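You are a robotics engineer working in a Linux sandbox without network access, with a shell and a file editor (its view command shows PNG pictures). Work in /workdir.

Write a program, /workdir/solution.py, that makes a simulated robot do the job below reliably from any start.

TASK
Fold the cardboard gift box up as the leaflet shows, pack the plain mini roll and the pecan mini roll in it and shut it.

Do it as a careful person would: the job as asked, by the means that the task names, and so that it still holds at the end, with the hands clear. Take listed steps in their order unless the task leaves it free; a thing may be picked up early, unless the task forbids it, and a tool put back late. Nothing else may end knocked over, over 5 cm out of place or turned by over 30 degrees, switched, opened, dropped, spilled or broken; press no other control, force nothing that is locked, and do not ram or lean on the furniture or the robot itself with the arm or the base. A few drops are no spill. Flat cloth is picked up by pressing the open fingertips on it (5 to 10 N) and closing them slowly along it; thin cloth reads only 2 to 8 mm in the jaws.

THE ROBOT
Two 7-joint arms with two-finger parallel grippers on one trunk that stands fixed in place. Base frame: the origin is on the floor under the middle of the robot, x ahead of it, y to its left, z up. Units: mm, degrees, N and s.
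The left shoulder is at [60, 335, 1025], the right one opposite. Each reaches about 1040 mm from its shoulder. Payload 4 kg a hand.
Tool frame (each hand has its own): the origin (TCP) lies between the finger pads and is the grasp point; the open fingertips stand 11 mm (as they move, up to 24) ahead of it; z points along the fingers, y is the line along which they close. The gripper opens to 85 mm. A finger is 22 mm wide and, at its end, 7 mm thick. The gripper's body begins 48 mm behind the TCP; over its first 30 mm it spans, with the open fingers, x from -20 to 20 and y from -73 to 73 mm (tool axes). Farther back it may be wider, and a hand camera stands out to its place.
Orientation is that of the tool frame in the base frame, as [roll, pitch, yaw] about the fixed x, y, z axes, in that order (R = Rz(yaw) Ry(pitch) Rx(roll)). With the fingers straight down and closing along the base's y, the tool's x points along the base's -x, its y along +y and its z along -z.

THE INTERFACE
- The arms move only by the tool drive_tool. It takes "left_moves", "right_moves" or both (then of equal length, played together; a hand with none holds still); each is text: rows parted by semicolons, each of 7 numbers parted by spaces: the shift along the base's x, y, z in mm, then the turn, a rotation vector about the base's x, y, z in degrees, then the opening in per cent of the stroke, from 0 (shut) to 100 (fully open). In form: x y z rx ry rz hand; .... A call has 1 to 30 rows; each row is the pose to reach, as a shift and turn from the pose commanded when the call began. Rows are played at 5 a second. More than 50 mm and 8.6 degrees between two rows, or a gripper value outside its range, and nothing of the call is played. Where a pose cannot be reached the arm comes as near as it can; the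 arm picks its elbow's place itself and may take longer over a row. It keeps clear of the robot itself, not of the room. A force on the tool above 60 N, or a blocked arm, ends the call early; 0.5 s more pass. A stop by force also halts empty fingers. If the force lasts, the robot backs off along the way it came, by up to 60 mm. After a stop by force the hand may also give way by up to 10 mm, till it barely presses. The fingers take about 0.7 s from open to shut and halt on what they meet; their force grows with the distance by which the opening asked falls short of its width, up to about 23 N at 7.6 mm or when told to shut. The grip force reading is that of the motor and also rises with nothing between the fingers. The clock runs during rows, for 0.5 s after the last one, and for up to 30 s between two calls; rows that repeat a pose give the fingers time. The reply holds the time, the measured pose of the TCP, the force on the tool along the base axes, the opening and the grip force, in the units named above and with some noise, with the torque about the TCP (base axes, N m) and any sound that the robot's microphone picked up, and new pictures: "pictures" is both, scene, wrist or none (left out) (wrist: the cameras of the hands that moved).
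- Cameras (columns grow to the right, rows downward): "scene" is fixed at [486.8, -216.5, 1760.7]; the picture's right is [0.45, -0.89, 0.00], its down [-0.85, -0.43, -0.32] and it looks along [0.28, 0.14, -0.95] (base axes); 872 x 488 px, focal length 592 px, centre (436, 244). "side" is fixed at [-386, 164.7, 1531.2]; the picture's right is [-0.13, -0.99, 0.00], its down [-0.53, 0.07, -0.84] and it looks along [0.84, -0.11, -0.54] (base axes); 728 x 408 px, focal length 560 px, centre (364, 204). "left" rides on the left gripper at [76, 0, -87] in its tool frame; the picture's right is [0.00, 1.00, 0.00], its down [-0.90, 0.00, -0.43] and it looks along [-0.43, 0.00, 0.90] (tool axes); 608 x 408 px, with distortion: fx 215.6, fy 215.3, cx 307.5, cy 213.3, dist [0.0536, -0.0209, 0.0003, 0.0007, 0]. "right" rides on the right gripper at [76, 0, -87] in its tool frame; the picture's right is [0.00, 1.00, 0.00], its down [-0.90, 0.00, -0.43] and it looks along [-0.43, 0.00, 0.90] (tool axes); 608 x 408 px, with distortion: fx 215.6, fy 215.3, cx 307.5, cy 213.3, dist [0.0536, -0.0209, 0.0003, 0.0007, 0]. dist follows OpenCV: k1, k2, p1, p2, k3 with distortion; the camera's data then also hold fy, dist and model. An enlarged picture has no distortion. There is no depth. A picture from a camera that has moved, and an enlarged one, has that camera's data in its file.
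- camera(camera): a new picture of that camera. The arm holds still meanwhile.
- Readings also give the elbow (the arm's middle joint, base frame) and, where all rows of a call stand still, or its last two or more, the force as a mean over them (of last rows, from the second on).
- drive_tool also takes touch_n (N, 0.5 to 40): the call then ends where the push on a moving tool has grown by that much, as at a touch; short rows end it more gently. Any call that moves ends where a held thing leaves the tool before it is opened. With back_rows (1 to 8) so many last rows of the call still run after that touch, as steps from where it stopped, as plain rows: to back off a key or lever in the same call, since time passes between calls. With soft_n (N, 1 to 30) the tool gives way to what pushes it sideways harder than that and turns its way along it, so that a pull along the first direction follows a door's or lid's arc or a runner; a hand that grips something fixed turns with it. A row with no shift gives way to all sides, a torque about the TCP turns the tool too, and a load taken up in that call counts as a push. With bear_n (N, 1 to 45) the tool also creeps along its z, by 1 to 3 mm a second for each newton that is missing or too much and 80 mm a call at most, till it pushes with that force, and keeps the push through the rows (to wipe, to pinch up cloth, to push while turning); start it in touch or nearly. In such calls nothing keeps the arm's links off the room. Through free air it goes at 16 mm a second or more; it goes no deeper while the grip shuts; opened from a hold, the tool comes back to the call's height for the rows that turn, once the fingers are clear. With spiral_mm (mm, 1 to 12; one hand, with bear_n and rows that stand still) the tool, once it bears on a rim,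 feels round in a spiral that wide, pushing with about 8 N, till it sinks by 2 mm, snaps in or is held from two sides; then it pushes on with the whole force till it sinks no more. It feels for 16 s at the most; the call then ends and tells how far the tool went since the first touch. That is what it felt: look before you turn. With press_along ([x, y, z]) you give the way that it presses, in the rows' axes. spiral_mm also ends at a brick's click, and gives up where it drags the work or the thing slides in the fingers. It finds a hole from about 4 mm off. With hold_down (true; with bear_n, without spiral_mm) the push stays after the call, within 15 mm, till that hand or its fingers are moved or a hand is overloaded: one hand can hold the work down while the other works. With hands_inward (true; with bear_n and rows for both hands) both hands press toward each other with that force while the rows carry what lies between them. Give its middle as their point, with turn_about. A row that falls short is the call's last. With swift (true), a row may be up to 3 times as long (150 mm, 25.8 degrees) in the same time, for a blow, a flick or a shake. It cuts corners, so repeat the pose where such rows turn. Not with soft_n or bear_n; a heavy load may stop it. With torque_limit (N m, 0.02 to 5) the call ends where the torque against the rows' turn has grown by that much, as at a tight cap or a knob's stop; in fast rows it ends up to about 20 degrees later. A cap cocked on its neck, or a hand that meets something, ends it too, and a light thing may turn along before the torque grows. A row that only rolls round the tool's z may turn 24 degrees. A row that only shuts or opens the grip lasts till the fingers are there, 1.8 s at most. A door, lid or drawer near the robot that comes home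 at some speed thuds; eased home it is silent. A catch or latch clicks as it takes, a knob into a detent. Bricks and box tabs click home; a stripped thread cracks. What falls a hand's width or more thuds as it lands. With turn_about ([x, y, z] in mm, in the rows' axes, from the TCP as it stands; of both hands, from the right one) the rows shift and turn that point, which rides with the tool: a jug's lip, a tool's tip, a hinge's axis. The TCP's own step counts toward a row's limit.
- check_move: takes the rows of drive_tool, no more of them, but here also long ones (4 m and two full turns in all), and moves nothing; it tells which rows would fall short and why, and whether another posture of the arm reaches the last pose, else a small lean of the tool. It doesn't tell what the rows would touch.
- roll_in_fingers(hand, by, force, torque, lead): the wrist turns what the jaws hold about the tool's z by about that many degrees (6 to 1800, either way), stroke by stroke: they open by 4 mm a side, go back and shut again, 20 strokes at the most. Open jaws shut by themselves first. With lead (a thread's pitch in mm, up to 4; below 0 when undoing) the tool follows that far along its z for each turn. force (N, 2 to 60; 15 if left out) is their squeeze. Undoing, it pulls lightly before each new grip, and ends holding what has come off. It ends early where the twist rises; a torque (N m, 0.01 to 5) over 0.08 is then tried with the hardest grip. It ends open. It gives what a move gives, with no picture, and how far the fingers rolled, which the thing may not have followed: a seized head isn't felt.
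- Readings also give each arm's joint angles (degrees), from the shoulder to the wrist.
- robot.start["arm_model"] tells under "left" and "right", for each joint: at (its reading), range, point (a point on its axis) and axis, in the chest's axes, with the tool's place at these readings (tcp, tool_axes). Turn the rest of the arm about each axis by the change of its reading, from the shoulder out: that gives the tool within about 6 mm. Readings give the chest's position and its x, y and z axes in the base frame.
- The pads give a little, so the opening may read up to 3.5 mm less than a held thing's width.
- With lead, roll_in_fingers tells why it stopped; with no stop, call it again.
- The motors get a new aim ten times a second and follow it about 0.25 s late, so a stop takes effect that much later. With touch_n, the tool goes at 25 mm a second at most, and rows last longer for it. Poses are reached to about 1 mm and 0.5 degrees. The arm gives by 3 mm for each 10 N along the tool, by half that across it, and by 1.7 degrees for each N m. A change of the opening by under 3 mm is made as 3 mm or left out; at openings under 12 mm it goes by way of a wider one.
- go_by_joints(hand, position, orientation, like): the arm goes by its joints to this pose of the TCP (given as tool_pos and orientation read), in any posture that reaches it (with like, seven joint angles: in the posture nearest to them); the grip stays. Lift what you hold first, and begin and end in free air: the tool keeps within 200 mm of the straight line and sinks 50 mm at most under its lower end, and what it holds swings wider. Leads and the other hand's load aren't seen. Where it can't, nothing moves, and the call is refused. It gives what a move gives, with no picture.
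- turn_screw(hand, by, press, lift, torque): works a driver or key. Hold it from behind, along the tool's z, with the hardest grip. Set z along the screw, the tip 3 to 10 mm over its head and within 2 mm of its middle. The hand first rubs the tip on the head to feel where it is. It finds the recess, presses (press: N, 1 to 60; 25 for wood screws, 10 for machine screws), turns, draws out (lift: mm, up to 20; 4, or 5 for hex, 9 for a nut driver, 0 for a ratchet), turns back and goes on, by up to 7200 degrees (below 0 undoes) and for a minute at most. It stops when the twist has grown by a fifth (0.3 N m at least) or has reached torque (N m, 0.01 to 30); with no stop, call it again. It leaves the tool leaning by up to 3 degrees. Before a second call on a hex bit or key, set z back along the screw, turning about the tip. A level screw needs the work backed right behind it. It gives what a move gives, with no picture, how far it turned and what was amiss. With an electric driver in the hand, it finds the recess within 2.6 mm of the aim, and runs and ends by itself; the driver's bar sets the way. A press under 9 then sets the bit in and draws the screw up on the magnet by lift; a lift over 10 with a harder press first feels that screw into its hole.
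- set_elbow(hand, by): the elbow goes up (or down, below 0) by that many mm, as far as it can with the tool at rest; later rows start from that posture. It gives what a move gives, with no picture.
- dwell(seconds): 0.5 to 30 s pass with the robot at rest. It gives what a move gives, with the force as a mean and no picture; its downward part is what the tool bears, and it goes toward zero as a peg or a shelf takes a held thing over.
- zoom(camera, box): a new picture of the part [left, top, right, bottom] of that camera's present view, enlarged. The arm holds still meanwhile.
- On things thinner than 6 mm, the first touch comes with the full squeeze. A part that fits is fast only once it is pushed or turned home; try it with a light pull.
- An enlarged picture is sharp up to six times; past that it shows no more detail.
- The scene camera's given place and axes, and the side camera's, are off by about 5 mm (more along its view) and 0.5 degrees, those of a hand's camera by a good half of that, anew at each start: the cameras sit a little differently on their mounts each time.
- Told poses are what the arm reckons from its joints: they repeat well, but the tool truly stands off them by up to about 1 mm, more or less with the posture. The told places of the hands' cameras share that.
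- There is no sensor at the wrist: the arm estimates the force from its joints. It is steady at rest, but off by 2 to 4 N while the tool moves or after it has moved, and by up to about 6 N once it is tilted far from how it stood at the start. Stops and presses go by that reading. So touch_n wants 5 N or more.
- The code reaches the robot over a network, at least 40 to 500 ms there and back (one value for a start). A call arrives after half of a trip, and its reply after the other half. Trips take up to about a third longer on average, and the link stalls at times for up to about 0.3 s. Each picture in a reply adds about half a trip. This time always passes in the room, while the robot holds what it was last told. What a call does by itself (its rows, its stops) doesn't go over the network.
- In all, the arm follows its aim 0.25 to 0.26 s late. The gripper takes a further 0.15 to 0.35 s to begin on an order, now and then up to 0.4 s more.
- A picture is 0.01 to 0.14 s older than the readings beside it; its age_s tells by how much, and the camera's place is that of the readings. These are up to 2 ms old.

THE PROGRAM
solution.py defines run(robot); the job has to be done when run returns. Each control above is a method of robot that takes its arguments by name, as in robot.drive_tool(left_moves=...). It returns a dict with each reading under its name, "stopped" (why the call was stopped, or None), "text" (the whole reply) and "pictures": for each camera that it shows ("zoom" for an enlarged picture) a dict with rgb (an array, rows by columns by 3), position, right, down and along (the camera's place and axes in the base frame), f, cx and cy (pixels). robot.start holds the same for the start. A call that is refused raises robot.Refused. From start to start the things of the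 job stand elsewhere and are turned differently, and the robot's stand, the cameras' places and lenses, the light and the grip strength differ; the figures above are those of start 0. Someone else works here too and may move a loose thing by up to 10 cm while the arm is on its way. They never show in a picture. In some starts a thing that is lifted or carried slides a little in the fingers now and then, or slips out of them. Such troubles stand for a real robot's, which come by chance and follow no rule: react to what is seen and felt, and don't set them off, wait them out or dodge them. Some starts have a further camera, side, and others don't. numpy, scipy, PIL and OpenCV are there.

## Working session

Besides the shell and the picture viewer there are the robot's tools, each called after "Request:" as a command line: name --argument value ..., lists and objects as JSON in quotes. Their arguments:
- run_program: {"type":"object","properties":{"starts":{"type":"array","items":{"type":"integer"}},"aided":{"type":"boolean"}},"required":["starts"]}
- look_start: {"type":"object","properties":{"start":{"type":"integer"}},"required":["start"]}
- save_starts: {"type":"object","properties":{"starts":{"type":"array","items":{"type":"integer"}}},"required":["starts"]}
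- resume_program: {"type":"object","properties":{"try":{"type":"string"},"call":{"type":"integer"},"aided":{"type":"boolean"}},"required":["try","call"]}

Start 0 reads:
time: 0.0
left_tool_pos: [522.4, 148.5, 1001.8]
left_orientation: [180.0, 0.0, 180.0]
left_contact_force: [0.0, 0.0, 0.0]
left_moment: [0.0, 0.0, 0.0]
left_grip_width: 85.1
left_grip_force: 0.1
left_joint angles: [0.2, 32.1, -36.2, 77.5, 18.8, 76.4, 143.5]
left_elbow: [280.1, 335.9, 1383.1]
right_tool_pos: [496.3, -221.9, 1053.5]
right_orientation: [-180.0, 0.1, 180.0]
right_contact_force: [0.0, 0.0, 0.0]
right_moment: [0.0, 0.0, 0.0]
right_grip_width: 85.1
right_grip_force: 0.0
right_joint angles: [-21.9, 30.4, -60.0, 79.9, 26.1, 84.4, 143.0]
right_elbow: [249.8, -415.1, 1390.9]
chest position: [0.1, 0.0, 1024.8]
chest axes: [[1.0, 0.0004, 0.0], [-0.0004, 1.0, 0.0], [0.0, 0.0, 1.0]]
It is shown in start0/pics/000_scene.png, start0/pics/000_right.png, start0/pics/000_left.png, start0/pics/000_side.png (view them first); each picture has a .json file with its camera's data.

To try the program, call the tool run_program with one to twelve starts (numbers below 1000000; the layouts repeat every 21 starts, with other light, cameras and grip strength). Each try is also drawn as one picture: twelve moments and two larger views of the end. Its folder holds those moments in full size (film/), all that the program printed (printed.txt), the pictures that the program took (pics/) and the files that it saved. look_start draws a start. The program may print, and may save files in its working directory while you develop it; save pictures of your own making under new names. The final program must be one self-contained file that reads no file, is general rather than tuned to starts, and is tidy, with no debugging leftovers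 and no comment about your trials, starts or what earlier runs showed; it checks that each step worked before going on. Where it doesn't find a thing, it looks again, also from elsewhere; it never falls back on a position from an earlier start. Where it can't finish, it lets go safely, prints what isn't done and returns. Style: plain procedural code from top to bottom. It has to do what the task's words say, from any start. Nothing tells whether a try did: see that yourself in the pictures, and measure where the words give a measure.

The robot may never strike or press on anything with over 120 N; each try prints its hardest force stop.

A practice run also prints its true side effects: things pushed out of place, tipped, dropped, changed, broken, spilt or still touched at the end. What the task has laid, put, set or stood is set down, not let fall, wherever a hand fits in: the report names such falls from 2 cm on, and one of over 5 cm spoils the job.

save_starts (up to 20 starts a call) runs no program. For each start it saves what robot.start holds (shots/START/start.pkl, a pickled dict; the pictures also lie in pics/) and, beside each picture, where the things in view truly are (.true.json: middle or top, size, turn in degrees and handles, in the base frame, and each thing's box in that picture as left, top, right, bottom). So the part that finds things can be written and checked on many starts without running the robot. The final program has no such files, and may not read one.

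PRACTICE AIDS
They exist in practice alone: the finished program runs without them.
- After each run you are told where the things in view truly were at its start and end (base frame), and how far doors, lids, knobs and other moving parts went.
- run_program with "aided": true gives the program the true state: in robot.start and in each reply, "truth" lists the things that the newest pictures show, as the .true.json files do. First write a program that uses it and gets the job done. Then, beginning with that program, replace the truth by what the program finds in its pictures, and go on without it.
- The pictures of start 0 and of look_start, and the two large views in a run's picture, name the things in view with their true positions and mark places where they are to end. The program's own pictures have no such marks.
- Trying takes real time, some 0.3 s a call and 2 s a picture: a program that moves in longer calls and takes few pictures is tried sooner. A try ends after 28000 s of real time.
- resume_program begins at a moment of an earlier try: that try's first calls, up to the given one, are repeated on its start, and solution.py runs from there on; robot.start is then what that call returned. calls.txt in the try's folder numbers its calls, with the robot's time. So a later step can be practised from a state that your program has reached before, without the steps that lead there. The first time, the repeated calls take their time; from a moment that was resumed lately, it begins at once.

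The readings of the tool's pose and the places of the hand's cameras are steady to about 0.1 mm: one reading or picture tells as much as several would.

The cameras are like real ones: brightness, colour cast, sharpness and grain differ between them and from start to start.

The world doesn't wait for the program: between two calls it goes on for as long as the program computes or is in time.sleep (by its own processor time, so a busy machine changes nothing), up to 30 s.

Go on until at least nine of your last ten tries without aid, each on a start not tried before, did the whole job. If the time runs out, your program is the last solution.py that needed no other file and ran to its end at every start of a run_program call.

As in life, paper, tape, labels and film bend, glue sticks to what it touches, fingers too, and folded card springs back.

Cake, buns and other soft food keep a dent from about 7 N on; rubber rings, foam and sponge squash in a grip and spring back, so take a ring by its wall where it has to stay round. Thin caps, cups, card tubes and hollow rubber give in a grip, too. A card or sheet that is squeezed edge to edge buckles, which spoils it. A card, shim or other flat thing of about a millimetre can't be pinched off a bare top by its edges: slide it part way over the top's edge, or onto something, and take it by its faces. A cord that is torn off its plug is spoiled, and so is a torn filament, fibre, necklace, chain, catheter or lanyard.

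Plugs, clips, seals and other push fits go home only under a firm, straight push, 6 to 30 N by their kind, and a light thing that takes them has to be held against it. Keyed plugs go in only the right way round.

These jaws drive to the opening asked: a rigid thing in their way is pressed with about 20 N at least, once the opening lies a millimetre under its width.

```bash
cd /workdir; ls -laR . | head -50; cat start0/pics/*.json; nproc; free -g; python3 -V; pip list 2>/dev/null
```

```text
.:
total 16
drwxr-xr-x  4 agent agent 4096 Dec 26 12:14 .
drwxr-xr-x 22 root  root  4096 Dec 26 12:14 ..
drwxr-xr-x  2 agent agent 4096 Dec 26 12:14 pics
drwxr-xr-x  3 agent agent 4096 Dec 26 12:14 start0

./pics:
total 8
drwxr-xr-x 2 agent agent 4096 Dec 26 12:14 .
drwxr-xr-x 4 agent agent 4096 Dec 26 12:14 ..

./start0:
total 12
drwxr-xr-x 3 agent agent 4096 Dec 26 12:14 .
drwxr-xr-x 4 agent agent 4096 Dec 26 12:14 ..
drwxr-xr-x 2 agent agent 4096 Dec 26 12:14 pics

./start0/pics:
total 1612
drwxr-xr-x 2 agent agent   4096 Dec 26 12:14 .
drwxr-xr-x 3 agent agent   4096 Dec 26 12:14 ..
-rw-r--r-- 1 agent agent    272 Jan  1  1970 000_left.json
-rw-r--r-- 1 agent agent 381422 Jan  1  1970 000_left.png
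-rw-r--r-- 1 agent agent    273 Jan  1  1970 000_right.json
-rw-r--r-- 1 agent agent 334867 Jan  1  1970 000_right.png
-rw-r--r-- 1 agent agent    197 Jan  1  1970 000_scene.json
-rw-r--r-- 1 agent agent 500213 Jan  1  1970 000_scene.png
-rw-r--r-- 1 agent agent    197 Jan  1  1970 000_side.json
-rw-r--r-- 1 agent agent 400084 Jan  1  1970 000_side.png
{"position": [446.9, 148.3, 1088.6], "right": [0.002, 1.0, -0.0008], "down": [0.9026, -0.0014, 0.4305], "along": [0.4305, -0.0015, -0.9026], "f": 215.6, "cx": 307.5, "cy": 213.3, "fy": 215.3, "dist": [0.0536, -0.0209, 0.0003, 0.0007, 0], "model": "radial", "age_s": 0.041}{"position": [419.7, -221.7, 1140.9], "right": [0.0015, 1.0, -0.0004], "down": [0.9021, -0.0013, 0.4316], "along": [0.4316, -0.001, -0.9021], "f": 215.6, "cx": 307.5, "cy": 213.3, "fy": 215.3, "dist": [0.0536, -0.0209, 0.0003, 0.0007, 0], "model": "radial", "age_s": 0.041}{"position": [486.8, -216.5, 1760.7], "right": [0.4535, -0.8913, 0.0], "down": [-0.8454, -0.4302, -0.3167], "along": [0.2822, 0.1436, -0.9485], "f": 591.7, "cx": 436.0, "cy": 244.0, "age_s": 0.074}{"position": [-386.0, 164.7, 1531.2], "right": [-0.1319, -0.9913, 0.0], "down": [-0.5305, 0.0706, -0.8447], "along": [0.8374, -0.1114, -0.5352], "f": 560.5, "cx": 364.0, "cy": 204.0, "age_s": 0.11}2
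               total        used        free      shared  buff/cache   available
Mem:               3           0           3           0           0           3
Swap:              0           0           0
Python 3.13.15
```

View /workdir/start0/pics/000_scene.png

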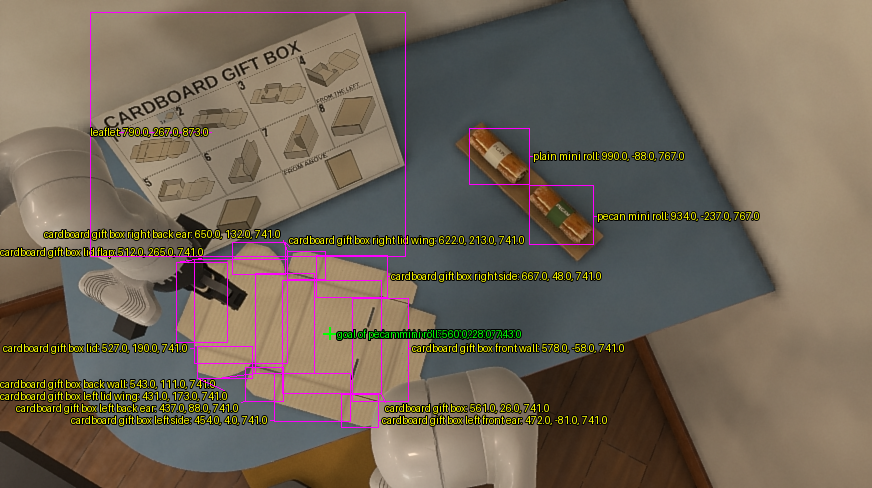

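View /workdir/start0/pics/000_right.png

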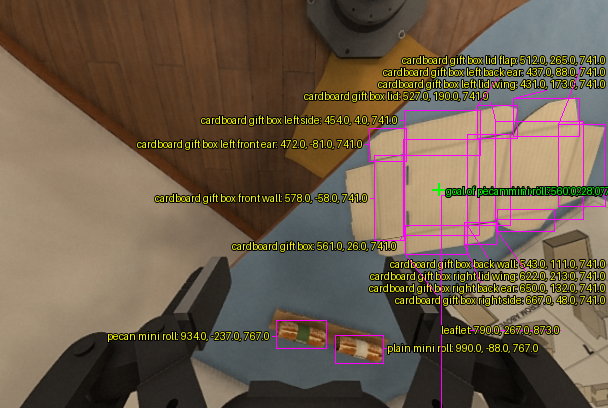

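View /workdir/start0/pics/000_left.png

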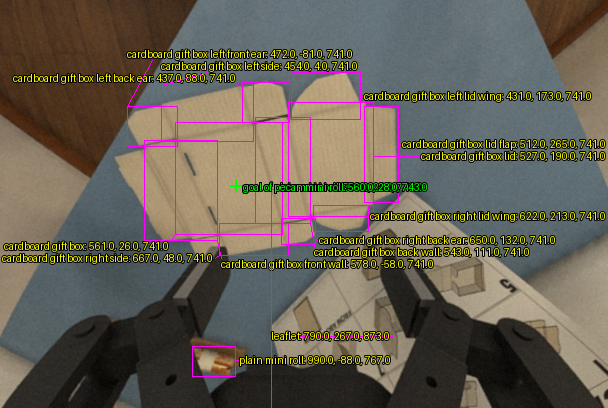

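View /workdir/start0/pics/000_side.png

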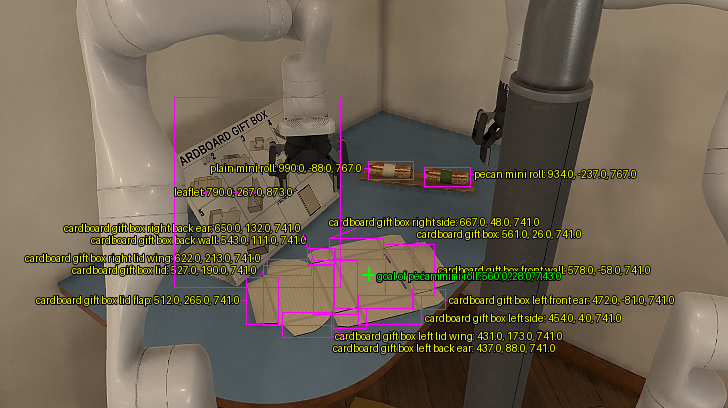

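Request:
save_starts --starts '[0,1,2,3,4,5,6,7,8,9,10,11,12,13,14,15,16,17,18,19]'

```text
shots/0: start.pkl, pics/000_scene.true.json, pics/000_right.true.json, pics/000_left.true.json, pics/000_side.true.json
shots/1: start.pkl, pics/000_scene.true.json, pics/000_right.true.json, pics/000_left.true.json, pics/000_side.true.json
shots/2: start.pkl, pics/000_scene.true.json, pics/000_right.true.json, pics/000_left.true.json, pics/000_side.true.json
shots/3: start.pkl, pics/000_scene.true.json, pics/000_right.true.json, pics/000_left.true.json, pics/000_side.true.json
shots/4: start.pkl, pics/000_scene.true.json, pics/000_right.true.json, pics/000_left.true.json, pics/000_side.true.json
shots/5: start.pkl, pics/000_scene.true.json, pics/000_right.true.json, pics/000_left.true.json, pics/000_side.true.json
shots/6: start.pkl, pics/000_scene.true.json, pics/000_right.true.json, pics/000_left.true.json, pics/000_side.true.json
shots/7: start.pkl, pics/000_scene.true.json, pics/000_right.true.json, pics/000_left.true.json, pics/000_side.true.json
shots/8: start.pkl, pics/000_scene.true.json, pics/000_right.true.json, pics/000_left.true.json, pics/000_side.true.json
shots/9: start.pkl, pics/000_scene.true.json, pics/000_right.true.json, pics/000_left.true.json, pics/000_side.true.json
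shots/10: start.pkl, pics/000_scene.true.json, pics/000_right.true.json, pics/000_left.true.json, pics/000_side.true.json
shots/11: start.pkl, pics/000_scene.true.json, pics/000_right.true.json, pics/000_left.true.json, pics/000_side.true.json
shots/12: start.pkl, pics/000_scene.true.json, pics/000_right.true.json, pics/000_left.true.json, pics/000_side.true.json
shots/13: start.pkl, pics/000_scene.true.json, pics/000_right.true.json, pics/000_left.true.json, pics/000_side.true.json
shots/14: start.pkl, pics/000_scene.true.json, pics/000_right.true.json, pics/000_left.true.json, pics/000_side.true.json
shots/15: start.pkl, pics/000_scene.true.json, pics/000_right.true.json, pics/000_left.true.json, pics/000_side.true.json
shots/16: start.pkl, pics/000_scene.true.json, pics/000_right.true.json, pics/000_left.true.json, pics/000_side.true.json
shots/17: start.pkl, pics/000_scene.true.json, pics/000_right.true.json, pics/000_left.true.json, pics/000_side.true.json
shots/18: start.pkl, pics/000_scene.true.json, pics/000_right.true.json, pics/000_left.true.json, pics/000_side.true.json
shots/19: start.pkl, pics/000_scene.true.json, pics/000_right.true.json, pics/000_left.true.json, pics/000_side.true.json
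```

Request:
save_starts --starts '[20]'

```text
shots/20: start.pkl, pics/000_scene.true.json, pics/000_right.true.json, pics/000_left.true.json, pics/000_side.true.json
```

```bash
cd /workdir; ls shots/0 shots/0/pics; cat shots/0/pics/000_scene.true.json; python3 -c "
import pickle
d=pickle.load(open('shots/0/start.pkl','rb'))
for k,v in d.items():
    if k!='pictures': print(k,':',v)
for k,v in d['pictures'].items(): print(k,{a:b for a,b in v.items() if a!='rgb'})
"; python3 -c "import cv2,scipy,numpy; print(cv2.__version__,scipy.__version__,numpy.__version__)"; python3 -c "import matplotlib"; python3 -c "import mujoco"
```

```text
shots/0:
pics
start.pkl

shots/0/pics:
000_left.json
000_left.png
000_left.true.json
000_right.json
000_right.png
000_right.true.json
000_scene.json
000_scene.png
000_scene.true.json
000_side.json
000_side.png
000_side.true.json
{"time_s": 0.0, "things": [{"name": "cardboard gift box", "centre": [561.0, 26.0, 741.0], "size": [168.0, 123.0, 3.0], "yaw": 12.0, "tilt": 0, "foot_top_z": [740.0, 743.0], "box": [282, 280, 381, 393]}, {"name": "plain mini roll", "centre": [990.0, -88.0, 767.0], "size": [125.0, 42.0, 38.0], "yaw": -110.0, "tilt": 0, "foot_top_z": [748.0, 786.0], "box": [469, 128, 529, 184]}, {"name": "cardboard gift box inside", "top": [560.0, 28.0, 743.0], "size": [141.0, 86.0], "yaw": 12.0}, {"name": "pecan mini roll", "centre": [934.0, -237.0, 767.0], "size": [125.0, 42.0, 38.0], "yaw": -110.0, "tilt": 0, "foot_top_z": [748.0, 786.0], "box": [529, 185, 593, 244]}, {"name": "cardboard gift box lid", "centre": [527.0, 190.0, 741.0], "moves": "turns", "axis": [0.98, 0.2, 0.0], "pivot": [538.0, 135.0, 741.0], "now": -0.0, "shut_open": [90.0, 0.0], "box": [194, 259, 287, 363]}, {"name": "cardboard gift box back wall", "centre":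 [543.0, 111.0, 741.0], "moves": "turns", "axis": [0.98, 0.2, 0.0], "pivot": [548.0, 87.0, 741.0], "now": -0.0, "shut_open": [90.0, 0.0], "box": [255, 273, 314, 373]}, {"name": "cardboard gift box left lid wing", "centre": [431.0, 173.0, 741.0], "handles": [[414.0, 182.0, 741.0]], "moves": "turns", "axis": [-0.2, 0.98, 0.0], "pivot": [449.0, 174.0, 741.0], "now": 0.0, "shut_open": [90.0, 0.0], "box": [197, 346, 252, 378]}, {"name": "cardboard gift box left back ear", "centre": [437.0, 88.0, 741.0], "handles": [[443.0, 111.0, 741.0]], "moves": "turns", "axis": [0.98, 0.2, 0.0], "pivot": [442.0, 61.0, 741.0], "now": 0.0, "shut_open": [90.0, 0.0], "box": [245, 367, 283, 401]}, {"name": "cardboard gift box lid flap", "centre": [512.0, 265.0, 741.0], "handles": [[509.0, 278.0, 741.0]], "moves": "turns", "axis": [0.98, 0.2, 0.0], "pivot": [516.0, 245.0, 741.0], "now": 0.0, "shut_open": [90.0, 0.0], "box": [176, 262, 227, 342]}, {"name": "cardboard gift box right lid wing", "centre": [622.0, 213.0, 741.0], "handles": [[634.0, 227.0, 741.0]], "moves": "turns", "axis": [0.2, -0.98, 0.0], "pivot": [605.0, 206.0, 741.0], "now": 0.0, "shut_open": [90.0, 0.0], "box": [232, 242, 285, 274]}, {"name": "cardboard gift box right back ear", "centre": [650.0, 132.0, 741.0], "handles": [[641.0, 152.0, 741.0]], "moves": "turns", "axis": [0.98, 0.2, 0.0], "pivot": [656.0, 105.0, 741.0], "now": 0.0, "shut_open": [90.0, 0.0], "box": [287, 251, 325, 279]}, {"name": "cardboard gift box left side", "centre": [454.0, 4.0, 741.0], "moves": "turns", "axis": [-0.2, 0.98, 0.0], "pivot": [479.0, 9.0, 741.0], "now": 0.0, "shut_open": [90.0, 0.0], "box": [274, 373, 350, 421]}, {"name": "cardboard gift box right side", "centre": [667.0, 48.0, 741.0], "moves": "turns", "axis": [0.2, -0.98, 0.0], "pivot": [643.0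, 43.0, 741.0], "now": 0.0, "shut_open": [90.0, 0.0], "box": [316, 255, 387, 297]}, {"name": "cardboard gift box front wall", "centre": [578.0, -58.0, 741.0], "moves": "turns", "axis": [-0.98, -0.2, 0.0], "pivot": [573.0, -34.0, 741.0], "now": -0.0, "shut_open": [90.0, 0.0], "box": [352, 298, 408, 401]}, {"name": "leaflet", "centre": [790.0, 267.0, 873.0], "size": [420.0, 193.0, 265.0], "yaw": -37.0, "tilt": 0, "foot_top_z": [740.0, 1005.0], "box": [90, 12, 405, 256]}, {"name": "cardboard gift box left front ear", "centre": [472.0, -81.0, 741.0], "handles": [[486.0, -102.0, 741.0]], "moves": "turns", "axis": [-0.98, -0.2, 0.0], "pivot": [466.0, -53.0, 741.0], "now": -0.0, "shut_open": [90.0, 0.0], "box": [341, 394, 378, 427]}]}stopped : None
text : time: 0.0
left_tool_pos: [522.4, 148.5, 1001.8]
left_orientation: [180.0, 0.0, 180.0]
left_contact_force: [0.0, 0.0, 0.0]
left_moment: [0.0, 0.0, 0.0]
left_grip_width: 85.1
left_grip_force: 0.1
left_joint angles: [0.2, 32.1, -36.2, 77.5, 18.8, 76.4, 143.5]
left_elbow: [280.1, 335.9, 1383.1]
right_tool_pos: [496.3, -221.9, 1053.5]
right_orientation: [-180.0, 0.1, 180.0]
right_contact_force: [0.0, 0.0, 0.0]
right_moment: [0.0, 0.0, 0.0]
right_grip_width: 85.1
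right_grip_force: 0.0
right_joint angles: [-21.9, 30.4, -60.0, 79.9, 26.1, 84.4, 143.0]
right_elbow: [249.8, -415.1, 1390.9]
chest position: [0.1, 0.0, 1024.8]
chest axes: [[1.0, 0.0004, 0.0], [-0.0004, 1.0, 0.0], [0.0, 0.0, 1.0]]
time : 0.0
left_tool_pos : [522.4, 148.5, 1001.8]
left_orientation : [180.0, 0.0, 180.0]
left_contact_force : [0.0, 0.0, 0.0]
left_moment : [0.0, 0.0, 0.0]
left_grip_width : 85.1
left_grip_force : 0.1
left_joint angles : [0.2, 32.1, -36.2, 77.5, 18.8, 76.4, 143.5]
left_elbow : [280.1, 335.9, 1383.1]
right_tool_pos : [496.3, -221.9, 1053.5]
right_orientation : [-180.0, 0.1, 180.0]
right_contact_force : [0.0, 0.0, 0.0]
right_moment : [0.0, 0.0, 0.0]
right_grip_width : 85.1
right_grip_force : 0.0
right_joint angles : [-21.9, 30.4, -60.0, 79.9, 26.1, 84.4, 143.0]
right_elbow : [249.8, -415.1, 1390.9]
chest position : [0.1, 0.0, 1024.8]
chest axes : [[1.0, 0.0004, 0.0], [-0.0004, 1.0, 0.0], [0.0, 0.0, 1.0]]
arm_model : {'left': {'at': [0.21, 32.09, -36.16, 77.49, 18.79, 76.39, 143.49], 'range': [[-175.0, 175.0], [-126.0, 126.0], [-175.0, 175.0], [2.0, 145.0], [-175.0, 175.0], [-117.0, 117.0], [-175.0, 175.0]], 'point': [[60.0, 330.0, -128.4], [60.0, 335.4, 0.0], [171.8, 341.3, 178.2], [280.3, 335.8, 358.5], [439.9, 210.0, 311.5], [522.5, 148.5, 286.6], [522.4, 148.3, 119.1]], 'axis': [[0.0, 0.0, -1.0], [0.0037, 1.0, 0.0], [0.5312, -0.002, 0.8472], [0.5029, 0.8055, -0.3134], [0.7807, -0.5789, -0.2352], [0.5956, 0.8033, -0.0003], [0.0, -0.0003, -1.0]], 'slides': [False, False, False, False, False, False, False], 'tcp': [522.4, 148.3, -22.9], 'tool_axes': [[-1.0, 0.0007, 0.0], [0.0007, 1.0, -0.0003], [0.0, -0.0003, -1.0]]}, 'right': {'at': [-21.94, 30.35, -60.02, 79.87, 26.12, 84.38, 142.97], 'range': [[-175.0, 175.0], [-126.0, 126.0], [-175.0, 175.0],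 [2.0, 145.0], [-175.0, 175.0], [-117.0, 117.0], [-175.0, 175.0]], 'point': [[60.0, -330.0, -128.4], [58.0, -335.0, 0.0], [154.2, -380.6, 181.5], [249.6, -415.6, 365.9], [412.0, -286.0, 348.5], [496.1, -222.3, 338.2], [496.2, -222.1, 170.8]], 'axis': [[0.0, 0.0, 1.0], [0.3736, 0.9276, 0.0], [-0.4687, 0.1888, -0.8629], [-0.5067, 0.7427, 0.4377], [-0.7947, -0.5993, 0.0968], [-0.6021, 0.7984, -0.0005], [-0.0012, -0.0003, 1.0]], 'slides': [False, False, False, False, False, False, False], 'tcp': [496.3, -222.1, 28.7], 'tool_axes': [[-1.0, 0.0001, -0.0012], [0.0001, 1.0, 0.0003], [0.0012, 0.0003, -1.0]]}}
scene {'position': array([ 486.8, -216.5, 1760.7]), 'right': array([ 0.4535, -0.8913,  0.    ]), 'down': array([-0.8454, -0.4302, -0.3167]), 'along': array([ 0.2822,  0.1436, -0.9485]), 'f': 591.7, 'cx': 436.0, 'cy': 244.0, 'age_s': 0.074}
right {'position': array([ 419.7, -221.7, 1140.9]), 'right': array([ 1.5e-03,  1.0e+00, -4.0e-04]), 'down': array([ 0.9021, -0.0013,  0.4316]), 'along': array([ 0.4316, -0.001 , -0.9021]), 'f': 215.6, 'cx': 307.5, 'cy': 213.3, 'fy': 215.3, 'dist': array([ 0.0536, -0.0209,  0.0003,  0.0007,  0.    ]), 'model': 'radial', 'age_s': 0.041}
left {'position': array([ 446.9,  148.3, 1088.6]), 'right': array([ 2.e-03,  1.e+00, -8.e-04]), 'down': array([ 0.9026, -0.0014,  0.4305]), 'along': array([ 0.4305, -0.0015, -0.9026]), 'f': 215.6, 'cx': 307.5, 'cy': 213.3, 'fy': 215.3, 'dist': array([ 0.0536, -0.0209,  0.0003,  0.0007,  0.    ]), 'model': 'radial', 'age_s': 0.041}
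side {'position': array([-386. ,  164.7, 1531.2]), 'right': array([-0.1319, -0.9913,  0.    ]), 'down': array([-0.5305,  0.0706, -0.8447]), 'along': array([ 0.8374, -0.1114, -0.5352]), 'f': 560.5, 'cx': 364.0, 'cy': 204.0, 'age_s': 0.11}
4.12.0 1.16.1 2.3.5Traceback (most recent call last):
  File "<string>", line 1, in <module>
    import matplotlib
ModuleNotFoundError: No module named 'matplotlib'
```

```bash
cd /workdir; mkdir -p my; python3 -c "
from PIL import Image, ImageDraw
for k in range(3):
    W=Image.new('RGB',(872*2,488*4))
    for j in range(8):
        s=k*8+j
        if s>20: break
        im=Image.open(f'shots/{s}/pics/000_scene.png').convert('RGB')
        ImageDraw.Draw(im).text((5,5),str(s),fill='red',font_size=30)
        W.paste(im,((j%2)*872,(j//2)*488))
    W.save(f'my/all{k}.png')
"
```

```text
(no output)
```

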